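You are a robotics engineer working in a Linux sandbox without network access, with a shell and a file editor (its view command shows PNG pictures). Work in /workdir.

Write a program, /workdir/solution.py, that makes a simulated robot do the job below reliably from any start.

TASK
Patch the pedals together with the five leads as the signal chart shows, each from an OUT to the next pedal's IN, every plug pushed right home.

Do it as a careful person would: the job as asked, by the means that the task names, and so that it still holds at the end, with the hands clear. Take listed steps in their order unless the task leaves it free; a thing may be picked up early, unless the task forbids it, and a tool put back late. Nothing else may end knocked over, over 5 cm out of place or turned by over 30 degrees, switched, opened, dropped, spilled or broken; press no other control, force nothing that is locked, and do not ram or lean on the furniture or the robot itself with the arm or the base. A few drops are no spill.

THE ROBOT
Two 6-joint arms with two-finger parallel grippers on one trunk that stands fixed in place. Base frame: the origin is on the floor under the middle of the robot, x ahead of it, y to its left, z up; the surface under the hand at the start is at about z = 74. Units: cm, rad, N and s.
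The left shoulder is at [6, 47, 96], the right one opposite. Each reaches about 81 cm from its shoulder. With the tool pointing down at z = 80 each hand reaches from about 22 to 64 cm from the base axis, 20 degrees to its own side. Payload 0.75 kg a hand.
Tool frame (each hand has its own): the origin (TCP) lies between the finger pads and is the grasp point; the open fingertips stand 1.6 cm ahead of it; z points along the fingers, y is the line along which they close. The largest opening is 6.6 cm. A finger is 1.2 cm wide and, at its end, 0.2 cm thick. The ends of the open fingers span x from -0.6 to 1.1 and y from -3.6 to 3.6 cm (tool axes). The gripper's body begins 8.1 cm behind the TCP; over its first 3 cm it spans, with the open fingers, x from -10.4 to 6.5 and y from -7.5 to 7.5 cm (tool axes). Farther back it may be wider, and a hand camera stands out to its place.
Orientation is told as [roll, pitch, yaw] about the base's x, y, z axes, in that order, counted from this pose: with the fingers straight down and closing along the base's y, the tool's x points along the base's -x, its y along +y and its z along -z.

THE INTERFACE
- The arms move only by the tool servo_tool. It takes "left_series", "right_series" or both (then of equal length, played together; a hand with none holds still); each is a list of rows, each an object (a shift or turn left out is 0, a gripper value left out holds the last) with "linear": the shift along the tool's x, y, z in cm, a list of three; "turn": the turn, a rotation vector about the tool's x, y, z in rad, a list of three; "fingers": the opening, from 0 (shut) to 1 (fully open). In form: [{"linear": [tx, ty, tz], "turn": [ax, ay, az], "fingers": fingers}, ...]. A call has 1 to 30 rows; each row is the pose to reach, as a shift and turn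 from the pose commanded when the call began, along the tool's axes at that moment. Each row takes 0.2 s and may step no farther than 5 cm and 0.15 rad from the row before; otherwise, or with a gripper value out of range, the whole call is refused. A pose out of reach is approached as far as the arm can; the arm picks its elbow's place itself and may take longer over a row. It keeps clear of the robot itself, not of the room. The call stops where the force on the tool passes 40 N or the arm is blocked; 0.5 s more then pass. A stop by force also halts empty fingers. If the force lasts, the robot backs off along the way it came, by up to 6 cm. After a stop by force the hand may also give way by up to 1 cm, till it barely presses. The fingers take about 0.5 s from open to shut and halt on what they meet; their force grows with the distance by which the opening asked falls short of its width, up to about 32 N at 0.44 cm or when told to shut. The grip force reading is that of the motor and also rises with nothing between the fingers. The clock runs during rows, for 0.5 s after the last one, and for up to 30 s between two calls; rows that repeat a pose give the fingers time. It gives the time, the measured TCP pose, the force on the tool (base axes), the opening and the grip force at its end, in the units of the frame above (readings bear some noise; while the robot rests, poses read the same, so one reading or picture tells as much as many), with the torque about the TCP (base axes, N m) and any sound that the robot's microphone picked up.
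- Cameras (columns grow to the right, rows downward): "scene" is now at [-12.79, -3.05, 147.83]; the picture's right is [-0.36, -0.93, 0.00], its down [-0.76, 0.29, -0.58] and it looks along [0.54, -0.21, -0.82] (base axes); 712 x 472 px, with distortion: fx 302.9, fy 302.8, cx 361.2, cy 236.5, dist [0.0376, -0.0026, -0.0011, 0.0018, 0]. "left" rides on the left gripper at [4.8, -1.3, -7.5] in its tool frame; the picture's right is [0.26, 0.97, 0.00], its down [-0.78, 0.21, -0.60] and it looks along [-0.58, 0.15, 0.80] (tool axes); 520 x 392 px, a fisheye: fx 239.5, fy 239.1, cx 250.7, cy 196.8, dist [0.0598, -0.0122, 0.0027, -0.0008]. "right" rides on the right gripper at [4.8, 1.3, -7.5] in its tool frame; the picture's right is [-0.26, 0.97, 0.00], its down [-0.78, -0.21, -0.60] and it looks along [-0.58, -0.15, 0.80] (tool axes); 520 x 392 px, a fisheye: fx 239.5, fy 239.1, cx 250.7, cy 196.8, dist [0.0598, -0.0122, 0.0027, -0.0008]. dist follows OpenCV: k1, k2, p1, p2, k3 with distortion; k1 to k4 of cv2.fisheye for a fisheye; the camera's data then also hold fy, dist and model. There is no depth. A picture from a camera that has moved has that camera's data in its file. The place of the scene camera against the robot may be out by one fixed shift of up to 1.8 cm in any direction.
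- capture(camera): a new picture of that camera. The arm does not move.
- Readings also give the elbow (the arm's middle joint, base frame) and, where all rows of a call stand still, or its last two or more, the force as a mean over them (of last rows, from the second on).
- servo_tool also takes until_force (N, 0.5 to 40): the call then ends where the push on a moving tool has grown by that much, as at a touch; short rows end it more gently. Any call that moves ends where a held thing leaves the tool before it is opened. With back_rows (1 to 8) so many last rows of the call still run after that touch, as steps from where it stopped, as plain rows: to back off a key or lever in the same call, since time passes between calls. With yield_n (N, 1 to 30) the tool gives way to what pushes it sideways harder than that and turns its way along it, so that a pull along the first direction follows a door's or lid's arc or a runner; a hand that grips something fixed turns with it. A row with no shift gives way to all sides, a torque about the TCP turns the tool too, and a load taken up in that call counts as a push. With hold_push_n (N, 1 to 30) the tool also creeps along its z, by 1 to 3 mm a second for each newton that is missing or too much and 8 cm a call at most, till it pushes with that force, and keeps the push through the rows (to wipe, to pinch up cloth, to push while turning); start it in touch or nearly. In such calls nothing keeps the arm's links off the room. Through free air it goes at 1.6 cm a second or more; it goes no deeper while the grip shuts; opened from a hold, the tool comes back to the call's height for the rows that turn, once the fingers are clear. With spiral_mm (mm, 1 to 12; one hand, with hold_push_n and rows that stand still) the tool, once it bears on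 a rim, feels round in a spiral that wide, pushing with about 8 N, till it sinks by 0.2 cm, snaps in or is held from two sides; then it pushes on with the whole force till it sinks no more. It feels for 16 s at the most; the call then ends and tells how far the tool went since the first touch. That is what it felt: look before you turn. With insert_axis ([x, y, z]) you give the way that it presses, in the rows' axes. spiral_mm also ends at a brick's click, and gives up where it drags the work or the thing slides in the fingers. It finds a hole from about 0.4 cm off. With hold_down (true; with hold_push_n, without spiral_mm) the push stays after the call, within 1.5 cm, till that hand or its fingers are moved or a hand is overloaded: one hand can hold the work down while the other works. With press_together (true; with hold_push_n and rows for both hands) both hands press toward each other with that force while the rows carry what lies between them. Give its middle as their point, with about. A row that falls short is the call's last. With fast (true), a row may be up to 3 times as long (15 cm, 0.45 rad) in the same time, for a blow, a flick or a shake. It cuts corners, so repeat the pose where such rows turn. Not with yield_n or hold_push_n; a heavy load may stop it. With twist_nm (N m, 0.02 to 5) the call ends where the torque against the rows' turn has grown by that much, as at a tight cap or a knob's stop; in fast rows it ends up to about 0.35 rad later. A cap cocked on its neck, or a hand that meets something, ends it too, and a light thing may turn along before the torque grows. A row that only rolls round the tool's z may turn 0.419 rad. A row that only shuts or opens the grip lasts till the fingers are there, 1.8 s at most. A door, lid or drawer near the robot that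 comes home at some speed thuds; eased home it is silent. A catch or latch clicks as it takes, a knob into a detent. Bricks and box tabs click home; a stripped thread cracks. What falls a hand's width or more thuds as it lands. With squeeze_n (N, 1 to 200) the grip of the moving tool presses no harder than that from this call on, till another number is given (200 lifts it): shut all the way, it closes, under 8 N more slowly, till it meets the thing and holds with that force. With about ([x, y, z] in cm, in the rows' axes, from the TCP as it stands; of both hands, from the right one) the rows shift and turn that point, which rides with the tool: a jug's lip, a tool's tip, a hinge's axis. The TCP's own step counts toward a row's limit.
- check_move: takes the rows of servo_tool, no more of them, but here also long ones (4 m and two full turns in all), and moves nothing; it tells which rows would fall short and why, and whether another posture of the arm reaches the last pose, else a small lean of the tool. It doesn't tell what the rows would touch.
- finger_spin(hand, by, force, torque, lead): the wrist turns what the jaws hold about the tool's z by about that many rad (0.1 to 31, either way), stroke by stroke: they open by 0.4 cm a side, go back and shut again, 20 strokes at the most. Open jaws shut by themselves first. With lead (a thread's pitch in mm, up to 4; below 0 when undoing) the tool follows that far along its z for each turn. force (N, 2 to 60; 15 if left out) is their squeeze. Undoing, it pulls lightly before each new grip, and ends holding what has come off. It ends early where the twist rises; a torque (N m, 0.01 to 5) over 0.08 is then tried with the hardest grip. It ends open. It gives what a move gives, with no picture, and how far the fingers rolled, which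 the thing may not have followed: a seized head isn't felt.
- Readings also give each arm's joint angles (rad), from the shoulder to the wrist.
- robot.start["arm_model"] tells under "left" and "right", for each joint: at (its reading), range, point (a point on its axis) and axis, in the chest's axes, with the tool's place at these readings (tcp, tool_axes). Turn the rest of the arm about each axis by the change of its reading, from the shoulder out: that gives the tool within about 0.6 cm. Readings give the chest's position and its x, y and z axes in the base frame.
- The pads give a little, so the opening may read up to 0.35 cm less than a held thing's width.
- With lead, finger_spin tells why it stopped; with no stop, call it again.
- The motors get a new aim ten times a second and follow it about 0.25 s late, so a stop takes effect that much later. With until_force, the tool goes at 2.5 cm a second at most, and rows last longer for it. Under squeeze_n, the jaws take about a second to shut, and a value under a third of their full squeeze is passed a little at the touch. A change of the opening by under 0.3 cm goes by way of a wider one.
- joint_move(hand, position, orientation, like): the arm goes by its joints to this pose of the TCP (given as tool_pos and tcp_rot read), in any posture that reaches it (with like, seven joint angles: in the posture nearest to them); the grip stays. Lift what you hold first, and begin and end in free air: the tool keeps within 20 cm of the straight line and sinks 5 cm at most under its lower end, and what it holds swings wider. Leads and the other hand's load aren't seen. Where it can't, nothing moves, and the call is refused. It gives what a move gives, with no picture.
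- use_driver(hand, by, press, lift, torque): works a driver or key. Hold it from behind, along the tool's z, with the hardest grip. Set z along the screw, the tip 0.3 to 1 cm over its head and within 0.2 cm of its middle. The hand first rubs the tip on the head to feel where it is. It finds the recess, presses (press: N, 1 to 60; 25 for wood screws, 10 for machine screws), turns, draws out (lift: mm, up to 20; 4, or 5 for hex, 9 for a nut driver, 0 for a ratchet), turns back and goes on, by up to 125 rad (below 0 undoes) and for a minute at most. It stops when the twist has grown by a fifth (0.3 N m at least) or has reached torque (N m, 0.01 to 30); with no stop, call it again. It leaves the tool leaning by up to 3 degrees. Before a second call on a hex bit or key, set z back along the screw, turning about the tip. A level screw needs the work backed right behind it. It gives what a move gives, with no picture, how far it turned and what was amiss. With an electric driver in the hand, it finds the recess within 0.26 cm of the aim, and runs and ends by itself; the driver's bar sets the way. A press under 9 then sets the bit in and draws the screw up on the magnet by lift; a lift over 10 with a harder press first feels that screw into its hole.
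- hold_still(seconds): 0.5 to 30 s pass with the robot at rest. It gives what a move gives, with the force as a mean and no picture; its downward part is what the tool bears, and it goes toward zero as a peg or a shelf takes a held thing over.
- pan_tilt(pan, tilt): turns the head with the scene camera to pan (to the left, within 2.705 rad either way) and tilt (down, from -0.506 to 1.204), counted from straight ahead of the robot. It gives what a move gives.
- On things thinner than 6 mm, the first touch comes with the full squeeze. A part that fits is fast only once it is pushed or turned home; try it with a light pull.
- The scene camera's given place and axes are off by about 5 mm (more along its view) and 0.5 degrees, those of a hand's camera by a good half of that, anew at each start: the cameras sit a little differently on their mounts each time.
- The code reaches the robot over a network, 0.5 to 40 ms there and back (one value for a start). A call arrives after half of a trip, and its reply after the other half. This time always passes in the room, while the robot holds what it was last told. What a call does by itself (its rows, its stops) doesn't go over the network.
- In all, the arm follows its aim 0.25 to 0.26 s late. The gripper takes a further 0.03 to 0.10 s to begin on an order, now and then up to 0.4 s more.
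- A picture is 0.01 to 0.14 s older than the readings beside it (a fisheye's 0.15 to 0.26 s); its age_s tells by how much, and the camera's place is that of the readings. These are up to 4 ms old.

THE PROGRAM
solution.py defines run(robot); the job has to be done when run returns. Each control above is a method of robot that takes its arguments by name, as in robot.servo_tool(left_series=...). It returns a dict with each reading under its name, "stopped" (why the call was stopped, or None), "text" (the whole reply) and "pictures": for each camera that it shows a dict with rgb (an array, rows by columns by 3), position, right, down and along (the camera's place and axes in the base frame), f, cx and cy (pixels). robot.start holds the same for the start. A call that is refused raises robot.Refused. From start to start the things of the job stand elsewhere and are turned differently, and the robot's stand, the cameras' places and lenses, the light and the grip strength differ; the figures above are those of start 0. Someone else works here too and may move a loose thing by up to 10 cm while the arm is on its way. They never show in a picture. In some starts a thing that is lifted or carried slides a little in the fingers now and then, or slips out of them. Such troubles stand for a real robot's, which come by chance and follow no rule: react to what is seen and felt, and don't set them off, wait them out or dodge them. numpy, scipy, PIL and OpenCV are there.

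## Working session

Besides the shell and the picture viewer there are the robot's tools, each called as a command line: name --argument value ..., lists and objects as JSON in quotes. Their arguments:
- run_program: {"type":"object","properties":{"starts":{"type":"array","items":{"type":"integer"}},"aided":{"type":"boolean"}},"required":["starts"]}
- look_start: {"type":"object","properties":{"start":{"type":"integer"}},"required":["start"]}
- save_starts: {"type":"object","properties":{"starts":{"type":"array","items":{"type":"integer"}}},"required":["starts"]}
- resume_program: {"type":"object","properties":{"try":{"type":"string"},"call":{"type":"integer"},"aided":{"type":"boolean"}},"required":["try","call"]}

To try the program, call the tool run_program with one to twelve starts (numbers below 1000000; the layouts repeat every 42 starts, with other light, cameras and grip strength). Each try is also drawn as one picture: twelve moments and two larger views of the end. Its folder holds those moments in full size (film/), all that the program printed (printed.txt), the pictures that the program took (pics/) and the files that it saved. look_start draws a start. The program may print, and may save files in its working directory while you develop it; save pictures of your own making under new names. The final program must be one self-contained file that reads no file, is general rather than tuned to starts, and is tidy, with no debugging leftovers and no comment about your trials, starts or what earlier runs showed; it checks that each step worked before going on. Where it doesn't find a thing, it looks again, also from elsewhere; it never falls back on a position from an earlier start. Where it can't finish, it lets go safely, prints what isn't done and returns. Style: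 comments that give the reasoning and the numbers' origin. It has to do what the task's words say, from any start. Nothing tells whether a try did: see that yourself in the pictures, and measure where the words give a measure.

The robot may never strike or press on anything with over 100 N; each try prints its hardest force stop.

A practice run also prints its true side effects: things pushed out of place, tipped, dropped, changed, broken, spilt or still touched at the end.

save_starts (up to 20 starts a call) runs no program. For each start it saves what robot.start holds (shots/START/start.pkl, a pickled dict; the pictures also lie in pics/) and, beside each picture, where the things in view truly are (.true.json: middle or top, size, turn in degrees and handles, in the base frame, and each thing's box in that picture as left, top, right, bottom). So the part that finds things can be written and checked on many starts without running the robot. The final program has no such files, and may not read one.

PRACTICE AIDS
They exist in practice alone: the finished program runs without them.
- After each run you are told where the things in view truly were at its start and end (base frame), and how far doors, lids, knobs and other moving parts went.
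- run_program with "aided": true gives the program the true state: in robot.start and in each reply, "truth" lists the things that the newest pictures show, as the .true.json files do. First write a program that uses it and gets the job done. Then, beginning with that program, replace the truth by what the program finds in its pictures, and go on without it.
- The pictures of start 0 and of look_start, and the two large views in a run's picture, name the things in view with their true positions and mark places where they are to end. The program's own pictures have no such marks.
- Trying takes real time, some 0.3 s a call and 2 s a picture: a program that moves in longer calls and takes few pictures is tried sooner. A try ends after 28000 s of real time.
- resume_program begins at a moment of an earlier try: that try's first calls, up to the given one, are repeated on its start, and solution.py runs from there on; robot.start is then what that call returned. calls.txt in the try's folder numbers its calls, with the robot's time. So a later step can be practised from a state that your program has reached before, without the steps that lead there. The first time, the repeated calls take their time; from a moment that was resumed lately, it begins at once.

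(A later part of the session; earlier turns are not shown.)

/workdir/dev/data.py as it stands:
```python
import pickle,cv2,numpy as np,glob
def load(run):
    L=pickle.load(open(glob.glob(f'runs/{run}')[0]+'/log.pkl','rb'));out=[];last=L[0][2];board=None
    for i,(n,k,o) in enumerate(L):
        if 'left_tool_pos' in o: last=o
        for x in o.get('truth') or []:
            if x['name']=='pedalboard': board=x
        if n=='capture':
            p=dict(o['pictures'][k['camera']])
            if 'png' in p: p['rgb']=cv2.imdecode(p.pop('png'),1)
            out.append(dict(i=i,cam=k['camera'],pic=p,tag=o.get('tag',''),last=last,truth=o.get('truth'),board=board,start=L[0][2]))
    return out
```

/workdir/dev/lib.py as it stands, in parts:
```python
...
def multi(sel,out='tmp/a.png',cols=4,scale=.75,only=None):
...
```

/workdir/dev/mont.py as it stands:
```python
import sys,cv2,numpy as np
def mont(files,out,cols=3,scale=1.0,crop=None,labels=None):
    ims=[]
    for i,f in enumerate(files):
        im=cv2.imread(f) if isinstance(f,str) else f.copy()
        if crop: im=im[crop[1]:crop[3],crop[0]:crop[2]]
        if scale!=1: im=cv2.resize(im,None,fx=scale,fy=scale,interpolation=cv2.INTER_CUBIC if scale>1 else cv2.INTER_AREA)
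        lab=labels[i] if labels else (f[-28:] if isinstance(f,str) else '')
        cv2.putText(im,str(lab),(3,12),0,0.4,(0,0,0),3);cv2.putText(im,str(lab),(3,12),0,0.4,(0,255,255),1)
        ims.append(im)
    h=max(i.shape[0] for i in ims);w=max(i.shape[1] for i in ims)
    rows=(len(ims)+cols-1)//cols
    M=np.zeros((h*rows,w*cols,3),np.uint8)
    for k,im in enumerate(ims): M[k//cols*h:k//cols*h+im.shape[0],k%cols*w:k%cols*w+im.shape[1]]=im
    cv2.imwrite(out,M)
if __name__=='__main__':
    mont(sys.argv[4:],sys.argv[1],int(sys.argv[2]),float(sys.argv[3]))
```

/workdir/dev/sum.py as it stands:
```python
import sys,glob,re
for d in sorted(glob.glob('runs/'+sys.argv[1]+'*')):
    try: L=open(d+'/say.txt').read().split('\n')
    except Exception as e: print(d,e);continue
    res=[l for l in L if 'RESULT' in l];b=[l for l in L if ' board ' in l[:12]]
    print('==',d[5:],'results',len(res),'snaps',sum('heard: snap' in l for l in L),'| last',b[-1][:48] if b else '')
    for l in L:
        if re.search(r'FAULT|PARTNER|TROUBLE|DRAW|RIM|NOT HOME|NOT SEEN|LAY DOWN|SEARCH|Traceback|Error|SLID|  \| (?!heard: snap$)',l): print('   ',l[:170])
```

run_program --starts '[305,280,319,325,327,330,333,334,313,331]' --aided true

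```text
start 305: the program ran to its end; ended at 972 s after 499 calls; force stops 0; side effects: none; picture: runs/027_start305/film.png
truly, at the start (base frame, cm): red patch lead middle [19.0, 45.3, 74.3]; red plug middle [30.7, 42.3, 74.6], turned -117.0 degrees; red plug middle [28.4, 37.6, 74.6], turned -117.0 degrees; yellow patch lead middle [18.5, 25.8, 74.3]; yellow plug middle [30.3, 28.0, 74.6], turned -92.0 degrees; yellow plug middle [30.2, 22.8, 74.6], turned -92.0 degrees; blue patch lead middle [23.4, 10.3, 74.3]; blue plug middle [34.5, 15.0, 74.6], turned -80.0 degrees; blue plug middle [35.6, 10.0, 74.6], turned -78.0 degrees; white patch lead middle [21.0, 7.9, 74.5]; white plug middle [32.4, 3.6, 74.6], turned -124.0 degrees; white plug middle [29.1, -1.0, 74.6], turned -122.0 degrees; green patch lead middle [22.7, -7.7, 74.3]; green plug middle [34.0, -12.0, 74.6], turned -123.0 degrees; green plug middle [31.1, -16.4, 74.6], turned -123.0 degrees; pedalboard middle [51.3, 17.8, 78.5], turned -93.0 degrees
truly, at the end (base frame, cm): red patch lead middle [33.5, 28.1, 75.6]; red plug middle [44.9, 33.7, 74.7], turned -78.0 degrees; red plug middle [45.2, 24.5, 78.6], turned -93.0 degrees; yellow patch lead middle [34.3, 27.9, 76.3]; yellow plug middle [45.6, 33.7, 78.6], turned -93.0 degrees; yellow plug middle [45.0, 20.9, 78.6], turned -93.0 degrees; blue patch lead middle [23.4, 10.3, 74.3]; blue plug middle [34.5, 15.0, 74.6], turned -80.0 degrees; blue plug middle [35.6, 10.0, 74.6], turned -78.0 degrees; white patch lead middle [33.3, 4.9, 76.5]; white plug middle [44.5, 11.7, 78.6], turned -92.0 degrees; white plug middle [43.8, -3.1, 78.6], turned -93.0 degrees; green patch lead middle [23.4, -1.4, 74.4]; green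 plug middle [36.0, 4.0, 74.7], turned -88.0 degrees; green plug middle [30.5, -14.3, 74.6], turned -142.0 degrees; valve holder middle [36.5, -70.4, 75.3], turned -90.0 degrees
Not done: the red plug is not where it seemed to be. Jacks without their plug: TUNER OUT, FUZZ OUT, DRIVE IN, ECHO OUT, REVERB IN.

start 280: the program ran to its end; ended at 1137 s after 673 calls; force stops 0; side effects: none; picture: runs/027_start280/film.png
truly, at the start (base frame, cm): red patch lead middle [34.0, 30.0, 74.3]; red plug middle [45.6, 26.5, 74.6], turned -120.0 degrees; red plug middle [43.0, 21.9, 74.6], turned -120.0 degrees; yellow patch lead middle [32.2, 10.6, 74.3]; yellow plug middle [43.8, 13.8, 74.6], turned -87.0 degrees; yellow plug middle [44.1, 8.6, 74.6], turned -87.0 degrees; blue patch lead middle [32.4, -0.3, 74.3]; blue plug middle [44.5, 0.5, 74.6], turned -99.0 degrees; blue plug middle [43.7, -4.6, 74.6], turned -99.0 degrees; white patch lead middle [30.8, -16.3, 74.3]; white plug middle [40.9, -10.0, 74.6], turned -70.0 degrees; white plug middle [42.9, -14.8, 74.6], turned -71.0 degrees; green patch lead middle [28.2, -21.9, 74.5]; green plug middle [40.0, -24.2, 74.6], turned -113.0 degrees; green plug middle [37.9, -29.0, 74.6], turned -114.0 degrees; pedalboard middle [59.1, -0.8, 78.5], turned -90.0 degrees
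truly, at the end (base frame, cm): red patch lead middle [41.5, 12.8, 77.3]; red plug middle [52.6, 20.3, 78.6], turned -89.0 degrees; red plug middle [52.7, 5.6, 78.6], turned -90.0 degrees; yellow patch lead middle [41.9, 7.6, 76.2]; yellow plug middle [52.6, 14.8, 78.6], turned -90.0 degrees; yellow plug middle [52.7, 2.0, 78.6], turned -90.0 degrees; blue patch lead middle [41.6, 3.8, 76.9]; blue plug middle [52.6, 11.2, 78.6], turned -89.0 degrees; blue plug middle [52.7, -3.6, 78.6], turned -90.0 degrees; white patch lead middle [41.9, -14.8, 76.7]; white plug middle [52.8, -7.2, 78.6], turned -90.0 degrees; white plug middle [52.8, -22.0, 78.6], turned -90.0 degrees; green patch lead middle [42.1, -20.1, 76.2]; green plug middle [52.8, -12.8, 78.6], turned -90.0 degrees; green plug middle [52.9, -25.6, 78.6], turned -90.0 degrees
All five leads are patched, and every plug was seen right home.
8 troubles

start 319: the program ran to its end; ended at 1208 s after 724 calls; force stops 4, the hardest at 40 N; side effects: none; picture: runs/027_start319/film.png
truly, at the start (base frame, cm): red patch lead middle [21.2, 9.9, 74.4]; red plug middle [32.9, 13.5, 74.6], turned -86.0 degrees; red plug middle [33.1, 8.1, 74.7], turned -85.0 degrees; yellow patch lead middle [30.4, 7.2, 74.3]; yellow plug middle [42.1, 10.1, 74.6], turned -89.0 degrees; yellow plug middle [42.2, 4.9, 74.6], turned -89.0 degrees; blue patch lead middle [28.4, -10.8, 74.5]; blue plug middle [37.9, -3.2, 74.6], turned -62.0 degrees; blue plug middle [40.1, -7.7, 74.7], turned -63.0 degrees; white patch lead middle [28.7, -14.4, 74.5]; white plug middle [41.4, -15.3, 74.6], turned -105.0 degrees; white plug middle [38.6, -20.4, 74.6], turned -104.0 degrees; green patch lead middle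 [21.2, -34.1, 74.3]; green plug middle [32.3, -29.4, 74.6], turned -79.0 degrees; green plug middle [33.3, -34.5, 74.6], turned -79.0 degrees; pedalboard middle [54.7, -1.9, 78.5], turned -88.0 degrees
truly, at the end (base frame, cm): red patch lead middle [36.9, 11.3, 76.5]; red plug middle [47.5, 19.1, 78.6], turned -88.0 degrees; red plug middle [48.0, 4.3, 78.6], turned -89.0 degrees; yellow patch lead middle [36.8, 6.8, 76.6]; yellow plug middle [47.7, 13.5, 78.6], turned -88.0 degrees; yellow plug middle [48.1, 0.7, 78.6], turned -89.0 degrees; blue patch lead middle [37.0, 2.4, 77.0]; blue plug middle [47.8, 9.9, 78.6], turned -88.0 degrees; blue plug middle [48.3, -4.9, 78.6], turned -89.0 degrees; white patch lead middle [37.7, -20.8, 76.4]; white plug middle [48.6, -14.1, 78.6], turned -88.0 degrees; white plug middle [48.9, -26.9, 78.6], turned -88.0 degrees; green patch lead middle [38.5, -16.2, 78.1]; green plug middle [48.9, -23.3, 78.6], turned -89.0 degrees; green plug middle [48.4, -8.5, 78.6], turned -88.0 degrees; scrap tray middle [36.5, 75.3, 75.5], turned -90.0 degrees
All five leads are patched, and every plug was seen right home.
5 troubles

start 325: the program ran to its end; ended at 1111 s after 654 calls; force stops 3, the hardest at 40 N; side effects: none; picture: runs/027_start325/film.png
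truly, at the start (base frame, cm): red patch lead middle [35.8, 49.8, 74.3]; red plug middle [47.8, 47.9, 74.6], turned -111.0 degrees; red plug middle [45.9, 43.1, 74.6], turned -111.0 degrees; yellow patch lead middle [32.7, 16.8, 74.3]; yellow plug middle [40.5, 25.9, 74.6], turned -53.0 degrees; yellow plug middle [43.6, 21.8, 74.6], turned -53.0 degrees; blue patch lead middle [31.7, 9.8, 74.7]; blue plug middle [43.3, 13.6, 74.6], turned -90.0 degrees; blue plug middle [43.3, 8.4, 74.6], turned -90.0 degrees; white patch lead middle [25.0, 1.4, 74.3]; white plug middle [34.8, 8.3, 74.6], turned -67.0 degrees; white plug middle [36.9, 3.6, 74.6], turned -67.0 degrees; green patch lead middle [29.2, -9.8, 74.3]; green plug middle [40.5, -14.0, 74.6], turned -123.0 degrees; green plug middle [37.7, -18.4, 74.6], turned -122.0 degrees; pedalboard middle [56.2, 11.1, 78.5], turned -91.0 degrees
truly, at the end (base frame, cm): red patch lead middle [38.8, 25.0, 77.1]; red plug middle [50.0, 32.3, 78.6], turned -90.0 degrees; red plug middle [49.8, 17.6, 78.6], turned -91.0 degrees; yellow patch lead middle [38.8, 20.5, 76.4]; yellow plug middle [49.9, 26.7, 78.6], turned -90.0 degrees; yellow plug middle [49.7, 14.0, 78.6], turned -91.0 degrees; blue patch lead middle [38.2, -7.6, 77.0]; blue plug middle [49.5, -0.8, 78.6], turned -91.0 degrees; blue plug middle [49.4, -13.6, 78.6], turned -91.0 degrees; white patch lead middle [39.2, 15.0, 76.3]; white plug middle [49.8, 23.2, 78.6], turned -91.0 degrees; white plug middle [49.7, 8.4, 78.6], turned -91.0 degrees; green patch lead middle [38.5, -2.4, 76.8]; green plug middle [49.6, 4.7, 78.6], turned -90.0 degrees; green plug middle [49.4, -10.0, 78.6], turned -91.0 degrees; valve holder middle [41.5, -70.4, 75.3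], turned -90.0 degrees
All five leads are patched, and every plug was seen right home.
6 troubles

start 327: the program ran to its end; ended at 1072 s after 647 calls; force stops 0; side effects: none; picture: runs/027_start327/film.png
truly, at the start (base frame, cm): red patch lead middle [22.2, 14.3, 74.5]; red plug middle [31.7, 21.9, 74.6], turned -64.0 degrees; red plug middle [34.1, 17.1, 74.6], turned -63.0 degrees; yellow patch lead middle [19.3, 11.4, 74.4]; yellow plug middle [31.3, 9.7, 74.6], turned -110.0 degrees; yellow plug middle [29.4, 4.8, 74.6], turned -109.0 degrees; blue patch lead middle [24.9, -4.0, 74.3]; blue plug middle [36.3, 0.0, 74.6], turned -83.0 degrees; blue plug middle [37.0, -5.2, 74.6], turned -83.0 degrees; white patch lead middle [24.8, -11.6, 74.3]; white plug middle [36.8, -9.9, 74.6], turned -94.0 degrees; white plug middle [36.4, -15.1, 74.6], turned -94.0 degrees; green patch lead middle [24.4, -36.6, 74.3]; green plug middle [33.3, -28.4, 74.6], turned -60.0 degrees; green plug middle [36.0, -32.9, 74.6], turned -59.0 degrees; pedalboard middle [49.0, -4.7, 78.5], turned -90.0 degrees
truly, at the end (base frame, cm): red patch lead middle [32.5, -0.5, 76.7]; red plug middle [43.2, 7.1, 78.6], turned -88.0 degrees; red plug middle [43.7, -7.7, 78.6], turned -88.0 degrees; yellow patch lead middle [32.2, 8.2, 77.2]; yellow plug middle [43.4, 1.5, 78.6], turned 92.0 degrees; yellow plug middle [42.9, 16.2, 78.6], turned 93.0 degrees; blue patch lead middle [32.2, 3.9, 76.6]; blue plug middle [43.1, 10.7, 78.6], turned -88.0 degrees; blue plug middle [43.5, -2.1, 78.6], turned -88.0 degrees; white patch lead middle [33.6, -20.0, 76.6]; white plug middle [43.9, -11.3, 78.6], turned -88.0 degrees; white plug middle [44.4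, -26.1, 78.6], turned -89.0 degrees; green patch lead middle [33.2, -23.7, 76.5]; green plug middle [44.0, -16.9, 78.6], turned -88.0 degrees; green plug middle [44.5, -29.7, 78.6], turned -88.0 degrees; scrap tray middle [31.5, 75.3, 75.5], turned -90.0 degrees
All five leads are patched, and every plug was seen right home.
6 troubles

start 330: the program ran to its end; ended at 1067 s after 649 calls; force stops 7, the hardest at 45 N; side effects: none; picture: runs/027_start330/film.png
truly, at the start (base frame, cm): red patch lead middle [14.3, 12.0, 74.3]; red plug middle [24.5, 18.4, 74.6], turned -70.0 degrees; red plug middle [26.3, 13.5, 74.6], turned -70.0 degrees; yellow patch lead middle [23.3, 9.3, 74.3]; yellow plug middle [35.5, 10.7, 74.6], turned -111.0 degrees; yellow plug middle [33.7, 5.9, 74.6], turned -111.0 degrees; blue patch lead middle [23.4, -2.3, 74.3]; blue plug middle [35.3, 0.0, 74.6], turned -92.0 degrees; blue plug middle [35.2, -5.2, 74.6], turned -92.0 degrees; white patch lead middle [20.6, -18.2, 74.3]; white plug middle [31.7, -13.3, 74.6], turned -78.0 degrees; white plug middle [32.7, -18.4, 74.6], turned -78.0 degrees; green patch lead middle [22.2, -39.3, 74.3]; green plug middle [32.8, -33.6, 74.6], turned -74.0 degrees; green plug middle [34.2, -38.6, 74.6], turned -74.0 degrees; pedalboard middle [49.0, -10.2, 78.5], turned -91.0 degrees
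truly, at the end (base frame, cm): red patch lead middle [32.3, 3.8, 77.3]; red plug middle [43.7, 11.0, 78.6], turned -91.0 degrees; red plug middle [43.3, -3.8, 78.6], turned -92.0 degrees; yellow patch lead middle [32.3, -2.1, 77.1]; yellow plug middle [43.5, 5.4, 78.6], turned -91.0 degrees; yellow plug middle [43.1, -7.4, 78.6], turned -92.0 degrees; blue patch lead middle [32.2, -5.2, 76.9]; blue plug middle [43.4, 1.8, 78.6], turned -91.0 degrees; blue plug middle [43.0, -13.0, 78.6], turned -92.0 degrees; white patch lead middle [31.5, -23.7, 77.2]; white plug middle [42.9, -16.6, 78.6], turned -91.0 degrees; white plug middle [42.4, -31.3, 78.6], turned -92.0 degrees; green patch lead middle [31.2, -28.3, 77.0]; green plug middle [42.7, -22.2, 78.6], turned -91.0 degrees; green plug middle [42.3, -35.0, 78.6], turned -92.0 degrees; scrap tray middle [31.5, 75.3, 75.5], turned -90.0 degrees
All five leads are patched, and every plug was seen right home.
6 troubles

start 333: the program ran to its end; ended at 1010 s after 616 calls; force stops 1, the hardest at 40 N; side effects: none; picture: runs/027_start333/film.png
truly, at the start (base frame, cm): red patch lead middle [20.3, 33.3, 74.3]; red plug middle [32.3, 31.8, 74.6], turned -110.0 degrees; red plug middle [30.6, 26.9, 74.6], turned -110.0 degrees; yellow patch lead middle [31.0, 11.9, 74.3]; yellow plug middle [42.2, 16.3, 74.6], turned -81.0 degrees; yellow plug middle [43.0, 11.2, 74.6], turned -81.0 degrees; blue patch lead middle [32.0, -2.4, 74.5]; blue plug middle [41.3, 5.4, 74.6], turned -63.0 degrees; blue plug middle [43.7, 0.8, 74.6], turned -62.0 degrees; white patch lead middle [27.7, -6.5, 74.4]; white plug middle [39.7, -5.9, 74.6], turned -100.0 degrees; white plug middle [38.9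, -11.1, 74.6], turned -100.0 degrees; green patch lead middle [32.8, -28.8, 74.3]; green plug middle [41.9, -20.9, 74.6], turned -61.0 degrees; green plug middle [44.4, -25.5, 74.6], turned -61.0 degrees; pedalboard middle [56.3, 5.9, 78.5], turned -90.0 degrees
truly, at the end (base frame, cm): red patch lead middle [38.7, 19.6, 77.1]; red plug middle [49.7, 27.1, 78.6], turned -90.0 degrees; red plug middle [49.8, 12.3, 78.6], turned -90.0 degrees; yellow patch lead middle [38.7, 14.9, 76.5]; yellow plug middle [49.7, 21.5, 78.6], turned -90.0 degrees; yellow plug middle [49.8, 8.7, 78.6], turned -90.0 degrees; blue patch lead middle [38.8, 10.6, 76.8]; blue plug middle [49.8, 17.9, 78.6], turned -89.0 degrees; blue plug middle [49.9, 3.1, 78.6], turned -90.0 degrees; white patch lead middle [39.1, -7.9, 76.4]; white plug middle [49.9, -0.5, 78.6], turned -89.0 degrees; white plug middle [49.9, -15.3, 78.6], turned -90.0 degrees; green patch lead middle [38.7, -12.5, 77.2]; green plug middle [49.9, -6.1, 78.6], turned -90.0 degrees; green plug middle [50.0, -18.9, 78.6], turned -90.0 degrees; valve holder middle [41.5, -80.4, 75.3], turned -90.0 degrees
All five leads are patched, and every plug was seen right home.
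4 troubles

start 334: the program ran to its end; ended at 1114 s after 659 calls; force stops 3, the hardest at 40 N; side effects: none; picture: runs/027_start334/film.png
truly, at the start (base frame, cm): red patch lead middle [28.6, 15.5, 74.3]; red plug middle [38.8, 22.0, 74.6], turned -70.0 degrees; red plug middle [40.6, 17.1, 74.6], turned -70.0 degrees; yellow patch lead middle [31.3, 9.1, 74.3]; yellow plug middle [42.8, 12.8, 74.6], turned -85.0 degrees; yellow plug middle [43.3, 7.6, 74.6], turned -85.0 degrees; blue patch lead middle [30.1, -12.8, 74.4]; blue plug middle [40.4, -5.9, 74.6], turned -68.0 degrees; blue plug middle [41.6, -10.6, 74.7], turned -64.0 degrees; white patch lead middle [31.0, -16.8, 74.5]; white plug middle [43.2, -18.0, 74.6], turned -109.0 degrees; white plug middle [41.0, -23.0, 74.6], turned -107.0 degrees; green patch lead middle [37.2, -45.3, 74.3]; green plug middle [46.0, -37.2, 74.6], turned -59.0 degrees; green plug middle [48.7, -41.6, 74.6], turned -59.0 degrees; pedalboard middle [56.0, -2.9, 78.5], turned -92.0 degrees
truly, at the end (base frame, cm): red patch lead middle [39.2, 11.3, 76.8]; red plug middle [50.4, 18.4, 78.6], turned -91.0 degrees; red plug middle [50.0, 3.7, 78.6], turned -92.0 degrees; yellow patch lead middle [38.9, 6.6, 76.7]; yellow plug middle [50.2, 12.8, 78.6], turned -92.0 degrees; yellow plug middle [49.9, 0.1, 78.6], turned -92.0 degrees; blue patch lead middle [38.8, 2.4, 77.1]; blue plug middle [50.1, 9.2, 78.6], turned -91.0 degrees; blue plug middle [49.7, -5.5, 78.6], turned -92.0 degrees; white patch lead middle [38.6, -16.2, 76.4]; white plug middle [49.6, -9.2, 78.6], turned -91.0 degrees; white plug middle [49.2, -23.9, 78.6], turned -92.0 degrees; green patch lead middle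 [38.0, -20.7, 77.0]; green plug middle [49.4, -14.8, 78.6], turned -92.0 degrees; green plug middle [49.0, -27.5, 78.6], turned -91.0 degrees; scrap tray middle [36.5, 75.3, 75.5], turned -90.0 degrees
All five leads are patched, and every plug was seen right home.
6 troubles

start 313: the program ran to its end; ended at 991 s after 600 calls; force stops 9, the hardest at 40 N; side effects: none; picture: runs/027_start313/film.png
truly, at the start (base frame, cm): red patch lead middle [44.6, 36.0, 74.3]; red plug middle [56.6, 37.8, 74.6], turned -94.0 degrees; red plug middle [56.2, 32.7, 74.6], turned -94.0 degrees; yellow patch lead middle [34.2, 20.7, 74.3]; yellow plug middle [45.9, 23.5, 74.6], turned -89.0 degrees; yellow plug middle [46.0, 18.3, 74.6], turned -89.0 degrees; blue patch lead middle [33.2, -5.1, 74.3]; blue plug middle [42.4, 2.7, 74.6], turned -62.0 degrees; blue plug middle [44.9, -1.9, 74.6], turned -62.0 degrees; white patch lead middle [33.7, -13.4, 74.3]; white plug middle [44.8, -8.7, 74.6], turned -79.0 degrees; white plug middle [45.8, -13.8, 74.6], turned -79.0 degrees; green patch lead middle [32.2, -30.1, 74.3]; green plug middle [42.2, -23.4, 74.6], turned -68.0 degrees; green plug middle [44.1, -28.2, 74.6], turned -68.0 degrees; pedalboard middle [58.9, 0.3, 78.5], turned -89.0 degrees
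truly, at the end (base frame, cm): red patch lead middle [41.1, 13.6, 77.1]; red plug middle [52.0, 21.3, 78.6], turned -89.0 degrees; red plug middle [52.3, 6.6, 78.6], turned -89.0 degrees; yellow patch lead middle [41.1, 8.9, 76.8]; yellow plug middle [52.1, 15.7, 78.6], turned -89.0 degrees; yellow plug middle [52.4, 3.0, 78.6], turned -89.0 degrees; blue patch lead middle [41.3, 4.5, 77.0]; blue plug middle [52.2, 12.1, 78.6], turned -88.0 degrees; blue plug middle [52.5, -2.6, 78.6], turned -89.0 degrees; white patch lead middle [41.9, -13.6, 76.4]; white plug middle [52.6, -6.3, 78.6], turned -88.0 degrees; white plug middle [52.9, -21.0, 78.6], turned -89.0 degrees; green patch lead middle [41.6, -18.4, 77.1]; green plug middle [52.7, -11.9, 78.6], turned -88.0 degrees; green plug middle [53.0, -24.6, 78.6], turned -89.0 degrees
All five leads are patched, and every plug was seen right home.
5 troubles

start 331: the program ran to its end; ended at 943 s after 572 calls; force stops 0; side effects: none; picture: runs/027_start331/film.png
truly, at the start (base frame, cm): red patch lead middle [41.1, 40.9, 74.3]; red plug middle [53.2, 40.6, 74.6], turned -104.0 degrees; red plug middle [52.0, 35.5, 74.6], turned -104.0 degrees; yellow patch lead middle [26.1, 16.7, 74.3]; yellow plug middle [38.1, 17.9, 74.6], turned -97.0 degrees; yellow plug middle [37.5, 12.8, 74.6], turned -97.0 degrees; blue patch lead middle [27.9, 3.9, 74.3]; blue plug middle [40.0, 4.5, 74.6], turned -100.0 degrees; blue plug middle [39.1, -0.7, 74.6], turned -100.0 degrees; white patch lead middle [30.5, -5.8, 74.3]; white plug middle [42.4, -7.9, 74.6], turned -112.0 degrees; white plug middle [40.4, -12.7, 74.6], turned -112.0 degrees; green patch lead middle [30.7, -23.3, 74.3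]; green plug middle [42.6, -21.6, 74.6], turned -94.0 degrees; green plug middle [42.2, -26.8, 74.6], turned -94.0 degrees; pedalboard middle [54.3, 1.5, 78.5], turned -90.0 degrees
truly, at the end (base frame, cm): red patch lead middle [37.7, 10.7, 77.2]; red plug middle [47.8, 4.3, 78.6], turned -90.0 degrees; red plug middle [47.8, 17.1, 78.6], turned -89.0 degrees; yellow patch lead middle [36.9, 15.5, 76.4]; yellow plug middle [47.7, 22.7, 78.6], turned -89.0 degrees; yellow plug middle [47.8, 7.9, 78.6], turned -90.0 degrees; blue patch lead middle [36.6, 6.1, 77.1]; blue plug middle [47.7, 13.5, 78.6], turned -89.0 degrees; blue plug middle [47.9, -1.3, 78.6], turned -90.0 degrees; white patch lead middle [37.0, -12.4, 76.5]; white plug middle [47.9, -4.9, 78.6], turned -90.0 degrees; white plug middle [47.9, -19.7, 78.6], turned -90.0 degrees; green patch lead middle [36.8, -17.2, 76.6]; green plug middle [47.9, -10.5, 78.6], turned -90.0 degrees; green plug middle [47.9, -23.3, 78.6], turned -90.0 degrees
All five leads are patched, and every plug was seen right home.
4 troubles
```

```bash
cd /workdir && python3 dev/sum.py 027 | grep -v "SEARCH\|stopped in\|heard: thud\|slipped out\|FAULT drop\|SLID\|LAY DOWN" | cut -c1-150
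```

```text
== 027_start280 results 10 snaps 10 | last 651 board 0.94 [ 0.14 -0.01  0.    0.  ] [(59.2,
    163 FAULT cable
    165 DRAW OUT -5.6 0.0 0.0
    181 TROUBLE the blue plug lay awkwardly
    371 RIM
    426 DRAW OUT -5.6 9.430053018919212 0.0
    440 TROUBLE the red plug lay awkwardly
    563 DRAW OUT -5.6 12.22926139086118 0.027545241180613394
    574 TROUBLE the fingers shut to 0.02 cm on the white plug
    578 DRAW OUT -5.6 11.932265501357213 0.07540896786012265
    587 TROUBLE something kept the fingers from the table
    591 DRAW OUT -5.6 12.550364205642975 0.045938944911100385
== 027_start305 results 5 snaps 5 | last 492 board 0.94 [ 0.02 -0.02  0.   -0.  ] [(51.3,
    31 FAULT cable
    33 DRAW OUT 2.0 0.0 0.0
    48 TROUBLE the white plug lay awkwardly
    164 TROUBLE the green plug lay awkwardly
    351 TROUBLE the red plug is not where it seemed to be
    387 TROUBLE no loose red plug is to be seen
    392 TROUBLE the red plug is not where it seemed to be
    398 TROUBLE the red plug is not where it seemed to be
    404 TROUBLE the red plug is not where it seemed to be
    413 TROUBLE the red plug is not where it seemed to be
    424 TROUBLE the red plug is not where it seemed to be
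    449 TROUBLE the red plug is not where it seemed to be
    484 TROUBLE no loose red plug is to be seen
    489 TROUBLE the red plug is not where it seemed to be
    495 TROUBLE the red plug is not where it seemed to be
== 027_start313 results 10 snaps 10 | last 578 board 0.94 [ 0.06  0.    0.   -0.  ] [(59.0,
    72 FAULT cable
    74 DRAW OUT -5.6 0.0 0.0
    88 TROUBLE the blue plug lay awkwardly
    310 TROUBLE the green plug lay awkwardly
== 027_start319 results 10 snaps 10 | last 702 board 0.94 [0.01 0.   0.   0.  ] [(54.7, -1.
    69 RIM
    144 PARTNER yellow [46.81 10.35 74.65  0.07] [47.41  5.01 74.65  0.08] [(45.0, 10.6, 74.6, 4.0, 90), (45.7, 5.2, 74.6, 6.0, 90)]
    196 FAULT cable
    198 DRAW OUT 2.0 0.0 0.0
    212 TROUBLE the white plug lay awkwardly
    431 RIM
    443 RIM
    455 RIM
    467 RIM
    479 RIM
    483 TROUBLE the yellow plug does not find FUZZ IN
== 027_start325 results 10 snaps 10 | last 632 board 0.94 [ 0. -0.  0.  0.] [(56.2, 11.1, 7
    180 FAULT cable
    182 DRAW OUT -5.6 0.0 0.0
    197 TROUBLE the blue plug lay awkwardly
    456 DRAW OUT -5.6 7.941196352227573 0.04473811231723329
    471 TROUBLE the yellow plug lay awkwardly
    547 PARTNER red [39.99 33.46 74.65  0.79] [45.48 14.88 74.65 -0.15] [(37.9, 34.6, 74.6, 48.0, 90), (43.4, 16.3, 74.7, -12.0, 86)]
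== 027_start327 results 10 snaps 10 | last 625 board 0.93 [ 1.13 -0.12  0.    0.03] [(50.2,
    128 FAULT cable
    130 DRAW OUT -5.6 0.0 0.0
    145 TROUBLE the white plug lay awkwardly
    313 TROUBLE the white plug moved as the fingers came near
    455 TROUBLE the red plug lay awkwardly
== 027_start330 results 10 snaps 10 | last 627 board 0.94 [ 0.56 -0.07  0.   -0.01] [(49.6,
    123 FAULT cable
    125 DRAW OUT 2.0 0.0 0.0
    139 TROUBLE the white plug lay awkwardly
    265 DRAW OUT -5.6 6.781695849641534 0.0
    279 TROUBLE the blue plug lay awkwardly
    390 TROUBLE the yellow plug lay awkwardly
    547 NOT HOME 4 2.125
== 027_start331 results 10 snaps 10 | last 550 board 0.95 [-0.   -0.01  0.    0.  ] [(54.3,
    72 FAULT cable
    74 DRAW OUT -5.6 0.0 0.0
    88 TROUBLE the yellow plug lay awkwardly
    462 TROUBLE the white plug lay awkwardly
== 027_start333 results 10 snaps 10 | last 594 board 0.95 [ 0.04 -0.01  0.    0.  ] [(56.4,
    171 FAULT cable
    173 DRAW OUT -5.6 0.0 0.0
    188 TROUBLE the blue plug lay awkwardly
    418 RIM
    429 RIM
== 027_start334 results 10 snaps 10 | last 637 board 0.94 [ 0.26 -0.06  0.    0.01] [(56.3,
    34 FAULT cable
    36 DRAW OUT -5.6 0.0 0.0
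    53 TROUBLE the white plug lay awkwardly
    272 PARTNER white [ 31.01 -20.63  74.65   1.46] [ 19.5  -22.61  74.65   1.78] [(17.9, -23.8, 74.6, 106.0, 89), (29.6, -21.4, 74.6, 83.0, 89)]
    292 TROUBLE the blue plug lay awkwardly
    296 PARTNER white [ 31.01 -20.62  74.65   1.46] [ 19.54 -22.68  74.65   1.78] [(17.9, -23.8, 74.6, 106.0, 89), (29.6, -21.4, 74.6, 83.0, 89)]
    394 PARTNER white [ 31.02 -20.62  74.65   1.46] NONE [(17.9, -23.8, 74.6, 106.0, 89), (29.6, -21.4, 74.6, 83.0, 89)]
    474 TROUBLE the white plug is not where it seemed to be
```

```bash
cd /workdir && awk '$1>=325 && $1<=450' runs/027_start305/say.txt | grep -v " to \[\|push\|rings\|choose" | cut -c1-150 | head -90; python3 - <<'E'
exec(open('/workdir/dev/lib.py').read())
multi([('027_start305',range(340,372))],cols=3,scale=.9)
E
```

```text
325   touch 0.19 usual 0.21
327   held 1.18 [0.   0.01 0.   0.  ] 0.67 [(35.5, 40.1, 74.7, 54.0, 90), (45.2, 24.5, 78.6, -3.0, 91)]
329   in hand 0.03 nod 0.00 score 0.69 
331   in hand 0.00 nod -0.01 score 0.71 
333 FAULT drop at 4 [40.46 41.3  78.61 -0.04]
337 TROUBLE the red plug slipped out of the fingers
339 board 0.94 [ 0.02  0.01  0.   -0.  ] [(51.3, 17.8, 78.5, -3.0, 0)]
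339   seen blue [33.81 17.03 74.65  0.18] 1.01
339   seen green [35.42  5.92 74.65  0.06] 0.98
339   seen green [ 30.19 -12.39  74.65  -0.88] 0.86
339   seen blue [35.17 11.83 74.65  0.23] 0.77
341 SEARCH ['red'] [36.96 34.26] []
343 SEARCH ['red'] [25.97 34.73] []
345   seen blue [33.52 16.95 74.65  0.18] 1.01
345   seen blue [34.8  11.9  74.65  0.22] 0.77
345 SEARCH ['red'] [36.36 20.27] ['blue']
347   seen red [40.21 33.46 74.65 -2.21] 0.57
347 SEARCH ['red'] [37.56 48.24] ['red']
350   hover [39.56 32.56 74.65 -2.35] 0.13
351 TROUBLE the red plug is not where it seemed to be
354 board 0.94 [ 0.02  0.01  0.   -0.  ] [(51.3, 17.8, 78.5, -3.0, 0)]
354   seen blue [33.8  17.03 74.65  0.18] 1.01
354   seen green [35.45  5.93 74.65  0.06] 0.98
354   seen green [ 30.2  -12.39  74.65  -0.88] 0.85
354   seen blue [35.17 11.83 74.65  0.23] 0.77
356 SEARCH ['red'] [36.96 34.26] []
358 SEARCH ['red'] [25.97 34.73] []
360   seen blue [33.5  17.   74.65  0.18] 1.0
360   seen blue [34.81 11.96 74.65  0.22] 0.77
360 SEARCH ['red'] [36.36 20.27] ['blue']
362 SEARCH ['red'] [37.56 48.24] []
364   seen blue [33.46 17.02 74.65  0.17] 1.01
364 SEARCH ['red'] [25.37 20.74] ['blue']
366 SEARCH ['red'] [26.57 48.72] []
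368   seen blue [33.55 16.96 74.65  0.18] 1.01
368   seen green [35.24  5.83 74.65  0.05] 1.0
368   seen blue [34.77 11.84 74.65  0.23] 0.87
368 SEARCH ['red'] [35.75  6.28] ['blue', 'green']
370 SEARCH ['red'] [38.16 50.  ] []
372 SEARCH ['red'] [50.02 50.  ] []
374   seen blue [33.68 17.11 74.65  0.19] 1.02
374   seen green [35.38  5.96 74.65  0.05] 1.0
374   seen blue [34.99 11.99 74.65  0.22] 0.89
374 SEARCH ['red'] [24.76  6.76] ['blue', 'green']
376 SEARCH ['red'] [27.17 50.  ] []
379   seen green [ 29.68 -12.5   74.65  -0.91] 0.95
379 SEARCH ['red'] [35.15 -7.7 ] ['green']
381   seen green [ 29.69 -12.48  74.65  -0.9 ] 0.93
381 SEARCH ['red'] [24.16 -7.23] ['green']
383   seen green [ 29.55 -12.48  74.65  -0.91] 0.94
383 SEARCH ['red'] [ 34.55 -21.69] ['green']
385 SEARCH ['red'] [ 46.67 -19.21] []
387 SEARCH ['red'] [ 23.56 -21.22] []
387 TROUBLE no loose red plug is to be seen
389 board 0.94 [ 0.02  0.01  0.   -0.  ] [(51.3, 17.8, 78.5, -3.0, 0)]
389   seen blue [33.79 17.03 74.65  0.18] 1.01
389   seen green [35.45  5.92 74.65  0.06] 0.98
389   seen green [ 30.19 -12.39  74.65  -0.87] 0.85
389   seen blue [35.17 11.83 74.65  0.23] 0.76
389   seen red [25.74 30.8  74.65  2.05] 0.51
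391   hover [25.59 29.82 74.65  2.17] 0.4
392 TROUBLE the red plug is not where it seemed to be
395 board 0.94 [ 0.02 -0.02  0.   -0.  ] [(51.3, 17.8, 78.5, -3.0, 0)]
395   seen blue [33.82 17.03 74.65  0.18] 1.01
395   seen green [35.43  5.92 74.65  0.06] 0.98
395   seen green [ 30.17 -12.37  74.65  -0.88] 0.85
395   seen blue [35.17 11.82 74.65  0.23] 0.76
395   seen red [31.8  35.01 74.65  2.51] 0.5
397   hover [29.2  33.29 74.65  2.97] 0.35
398 TROUBLE the red plug is not where it seemed to be
401 board 0.94 [ 0.02 -0.02  0.   -0.  ] [(51.3, 17.8, 78.5, -3.0, 0)]
401   seen blue [33.79 17.03 74.65  0.18] 1.02
401   seen green [35.45  5.92 74.65  0.06] 0.98
401   seen green [ 30.19 -12.38  74.65  -0.87] 0.85
401   seen blue [35.17 11.82 74.65  0.23] 0.76
401   seen red [35.22 29.   74.65  2.5 ] 0.49
403   hover [35.82 27.   74.65  2.77] 0.38
404 TROUBLE the red plug is not where it seemed to be
407 board 0.94 [ 0.02  0.01  0.   -0.  ] [(51.3, 17.8, 78.5, -3.0, 0)]
407   seen blue [33.8  17.03 74.65  0.18] 1.01
407   seen green [35.45  5.92 74.65  0.06] 0.98
407   seen green [ 30.2  -12.39  74.65  -0.88] 0.85
407   seen blue [35.17 11.83 74.65  0.23] 0.77
409   seen red [28.12 32.86 74.65  0.98] 0.46
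409 SEARCH ['red'] [36.96 34.26] ['red']
412   hover [27.67 32.41 74.65  0.98] 0.33
413 TROUBLE the red plug is not where it seemed to be
415 board 0.94 [ 0.02 -0.02  0.   -0.  ] [(51.3, 17.8, 78.5, -3.0, 0)]
415   seen blue [33.8  17.05 74.65  0.18] 1.01
415   seen green [35.43  5.92 74.65  0.06] 0.98
```

View /workdir/tmp/a.png

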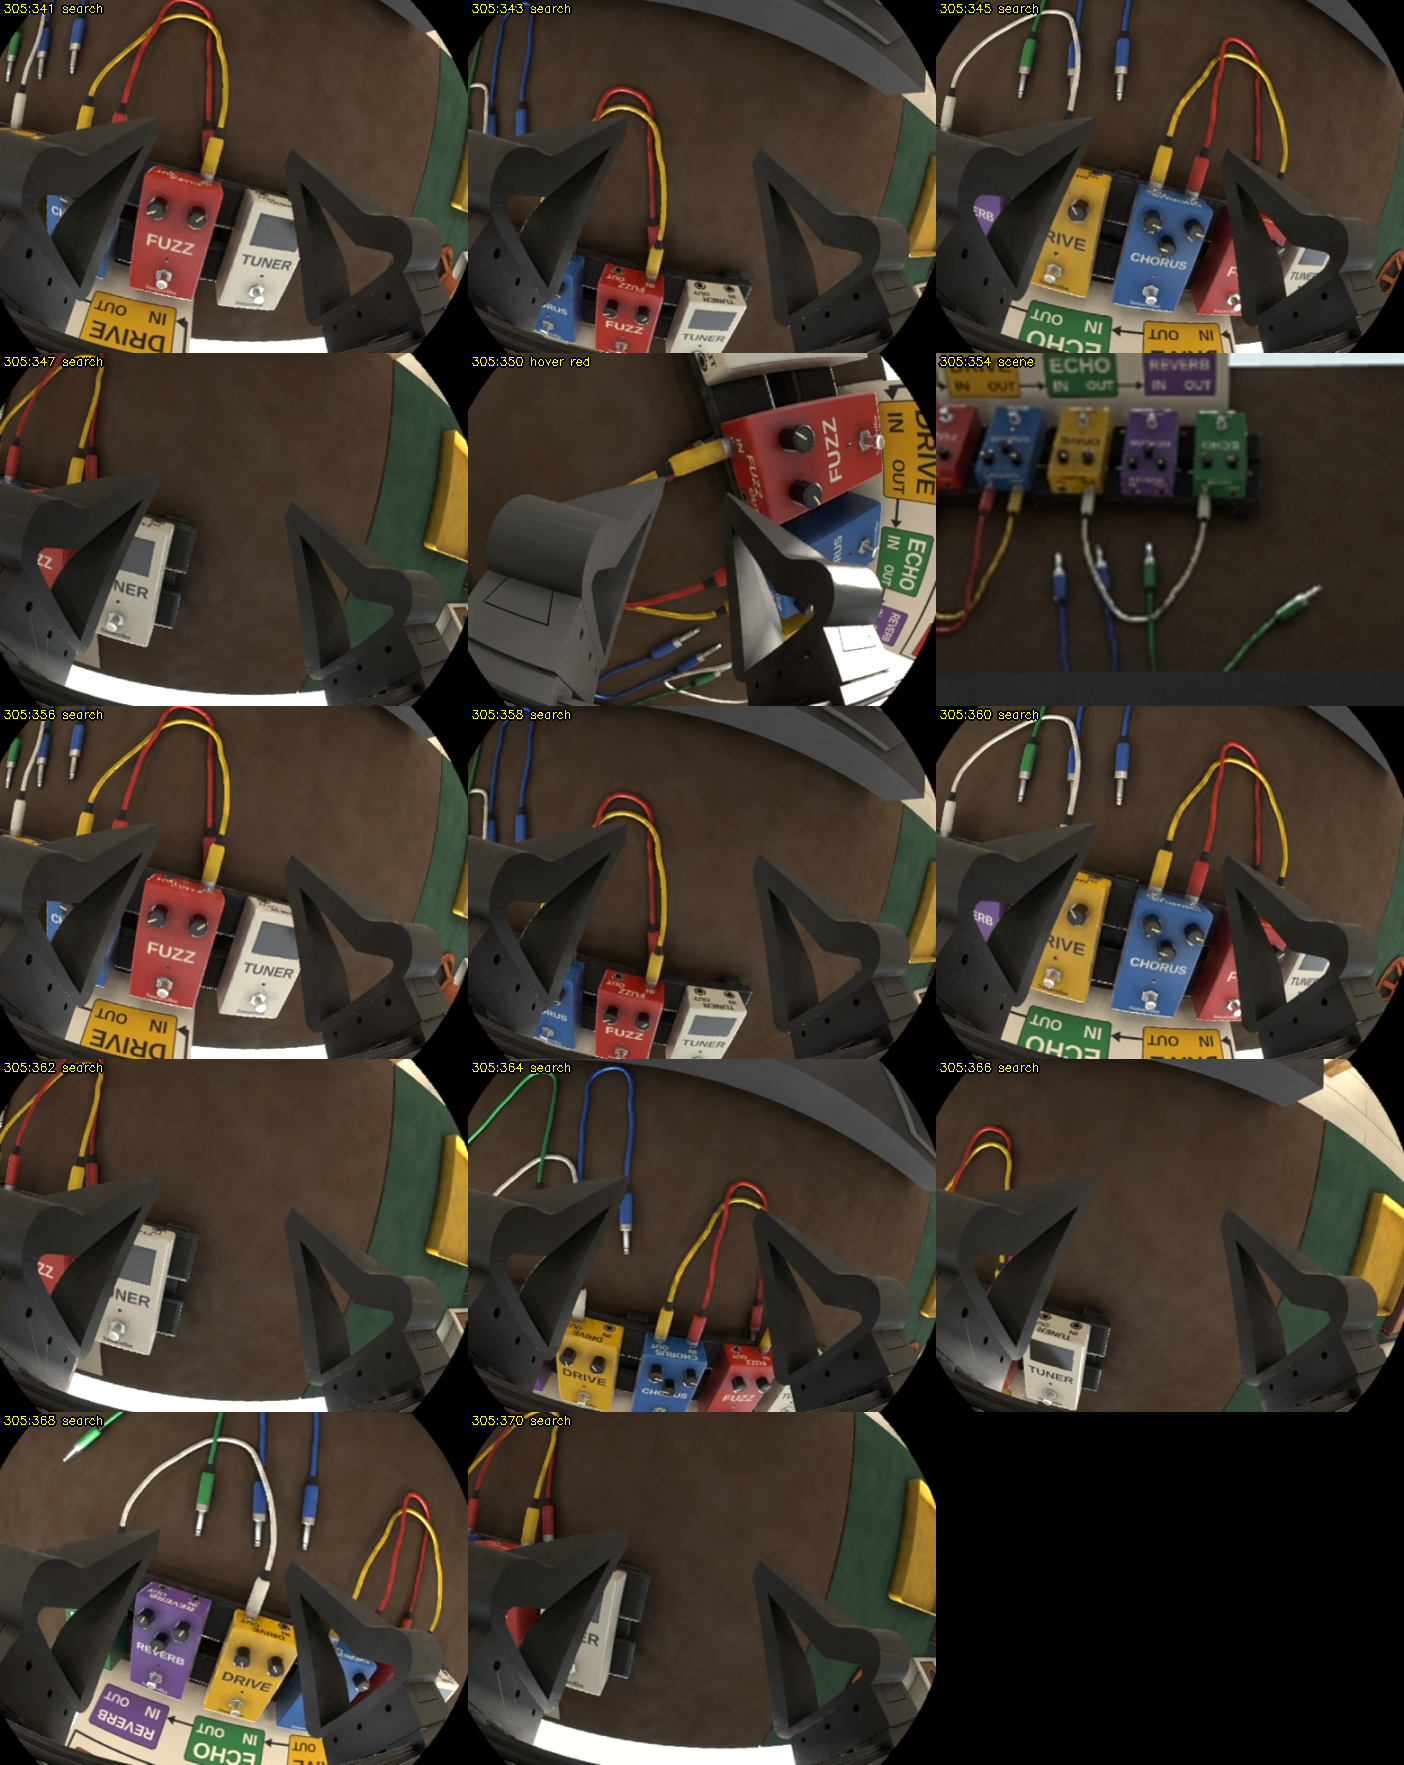

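```bash
cd /workdir && awk '$1>=405 && $1<=484' runs/027_start319/say.txt | grep -v " to \[\|choose\|seen" | sed 's/ off .* TRUE/ TRUE/' | cut -c1-150 | head -60; python3 - <<'E'
exec(open('/workdir/dev/lib.py').read())
multi([('027_start319',range(412,446))],cols=3,scale=.9)
E
```

```text
409   touch 0.17 usual 0.15
411   held 1.14 [0.   0.16 0.03 0.  ] 0.63 [(34.6, -4.8, 75.6, -73.0, 91), (28.5, -5.2, 74.6, -71.0, 90)]
419   in hand -0.05 nod 0.00 score 0.69 
419   rings [5, 6] [4, 7] moved [-0.01  0.02  0.   -0.  ]
421   in hand 0.00 nod 0.03 score 0.75 
421   rings [2, 6] [7] moved [ 0.03  0.01  0.   -0.01]
424   aim 0 0 [-0.57  0.05  0.04] TRUE d -1.06 l -0.02 v 0.84 yaw 0 tilt 91
425   push 0 depth -0.19 TRUE d -0.67 l -0.14 v 0.74 yaw 0 tilt 91
426   push 0 depth 0.19 TRUE d -0.36 l -0.05 v 0.84 yaw 0 tilt 91
427   push 0 depth 0.52 TRUE d 0.03 l -0.16 v 0.64 yaw 0 tilt 91
428   push 0 depth 0.59 TRUE d 0.03 l -0.16 v 0.64 yaw 0 tilt 91
429   push 2 depth 0.59 TRUE d 0.03 l -0.16 v 0.64 yaw 0 tilt 91
430   push 4 depth 0.60 TRUE d 0.03 l -0.16 v 0.64 yaw 0 tilt 91
431 RIM
433   in hand 0.00 nod 0.05 score 0.75 SLID
433   rings [2, 6] [7] moved [-0.01  0.03  0.   -0.  ]
436   aim 0 0.25 [-0.54 -0.02  0.26] TRUE d -0.96 l -0.03 v 1.16 yaw 0 tilt 89
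437   push 0 depth -0.11 TRUE d -0.46 l -0.10 v 1.06 yaw -1 tilt 89
438   push 0 depth 0.21 TRUE d -0.26 l -0.11 v 1.06 yaw -1 tilt 89
439   push 0 depth 0.49 TRUE d 0.04 l -0.06 v 1.06 yaw 0 tilt 89
440   push 0 depth 0.48 TRUE d 0.03 l -0.16 v 0.96 yaw 0 tilt 89
441   push 2 depth 0.48 TRUE d 0.03 l -0.16 v 0.96 yaw 0 tilt 89
442   push 4 depth 0.50 TRUE d 0.03 l -0.16 v 0.96 yaw 0 tilt 89
443 RIM
445   in hand 0.00 nod 0.04 score 0.76 
445   rings [2, 5, 6] [7] moved [-0.02 -0.05  0.    0.  ]
448   aim 0 -0.25 [-0.47  0.   -0.18] TRUE d -0.97 l -0.13 v 0.66 yaw 0 tilt 89
449   push 0 depth -0.08 TRUE d -0.57 l -0.14 v 0.66 yaw 0 tilt 89
450   push 0 depth 0.26 TRUE d -0.27 l -0.15 v 0.56 yaw 0 tilt 89
451   push 0 depth 0.57 TRUE d 0.03 l -0.26 v 0.56 yaw 0 tilt 89
452   push 0 depth 0.56 TRUE d 0.03 l -0.26 v 0.36 yaw 0 tilt 89
453   push 2 depth 0.57 TRUE d 0.03 l -0.26 v 0.36 yaw 0 tilt 89
454   push 4 depth 0.58 TRUE d 0.03 l -0.36 v 0.36 yaw 0 tilt 89
455 RIM
457   in hand 0.00 nod 0.04 score 0.76 
457   rings [2, 5, 6] [7] moved [-0. -0.  0.  0.]
460   aim 0.25 0 [-0.52  0.43  0.  ] TRUE d -1.05 l 0.28 v 0.80 yaw 0 tilt 90
461   push 0 depth -0.10 TRUE d -0.65 l 0.33 v 0.80 yaw 1 tilt 90
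462   push 0 depth 0.37 TRUE d -0.16 l 0.21 v 0.70 yaw 1 tilt 90
463   push 0 depth 0.62 TRUE d 0.04 l 0.14 v 0.76 yaw 0 tilt 89
464   push 0 depth 0.67 TRUE d 0.04 l 0.10 v 0.38 yaw 1 tilt 92
465   push 2 depth 0.66 TRUE d 0.04 l 0.00 v 0.38 yaw 1 tilt 92
466   push 4 depth 0.65 TRUE d 0.04 l 0.00 v 0.38 yaw 1 tilt 92
467 RIM
469   in hand -0.15 nod 0.08 score 0.75 SLID
469   rings [2, 5, 6] [7] moved [-0.03  0.01  0.   -0.  ]
472   aim -0.25 0 [-0.62 -0.17 -0.1 ] TRUE d -0.97 l -0.26 v 0.72 yaw 1 tilt 88
473   push 0 depth -0.27 TRUE d -0.67 l -0.27 v 0.82 yaw 1 tilt 88
474   push 0 depth 0.11 TRUE d -0.27 l -0.19 v 0.82 yaw 1 tilt 88
475   push 0 depth 0.43 TRUE d 0.03 l -0.30 v 0.82 yaw 1 tilt 88
476   push 0 depth 0.43 TRUE d 0.02 l -0.40 v 0.72 yaw 1 tilt 88
477   push 2 depth 0.42 TRUE d 0.02 l -0.40 v 0.72 yaw 1 tilt 88
478   push 4 depth 0.43 TRUE d 0.02 l -0.40 v 0.72 yaw 1 tilt 88
479 RIM
480 LAY DOWN yellow [42.18 10.73 74.65  0.01]
483 TROUBLE the yellow plug does not find FUZZ IN
```

```bash
cd /workdir && grep " board " runs/027_start327/say.txt | cut -c1-60 | uniq -f2 -c | head -30
```

```text
      2 27 board 0.95 [0. 0. 0. 0.] [(49.0, -4.7, 78.5, 0.0, 0)]
      1 81 board 0.95 [-0.   -0.02  0.    0.  ] [(49.0, -4.7, 78.5, 
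      2 125 board 0.95 [ 0.01  0.01  0.   -0.  ] [(49.0, -4.7, 78.5,
      1 194 board 0.93 [ 0.6  -0.11  0.    0.02] [(49.6, -4.7, 78.5,
      1 238 board 0.93 [ 0.79 -0.11  0.    0.02] [(49.8, -4.7, 78.5,
      1 282 board 0.93 [ 0.96 -0.14  0.    0.03] [(50.0, -4.7, 78.5,
      2 304 board 0.93 [ 0.97 -0.14  0.    0.03] [(50.0, -4.7, 78.5,
      2 358 board 0.93 [ 0.96 -0.13  0.    0.03] [(50.0, -4.7, 78.5,
      2 439 board 0.93 [ 0.97 -0.15  0.    0.03] [(50.0, -4.7, 78.5,
      1 502 board 0.93 [ 0.99 -0.15  0.    0.03] [(50.0, -4.7, 78.5,
      1 530 board 0.93 [ 0.99 -0.13  0.    0.03] [(50.0, -4.7, 78.5,
      1 580 board 0.93 [ 0.99 -0.14  0.    0.03] [(50.0, -4.7, 78.5,
      1 625 board 0.93 [ 1.13 -0.12  0.    0.03] [(50.2, -4.7, 78.5,
```

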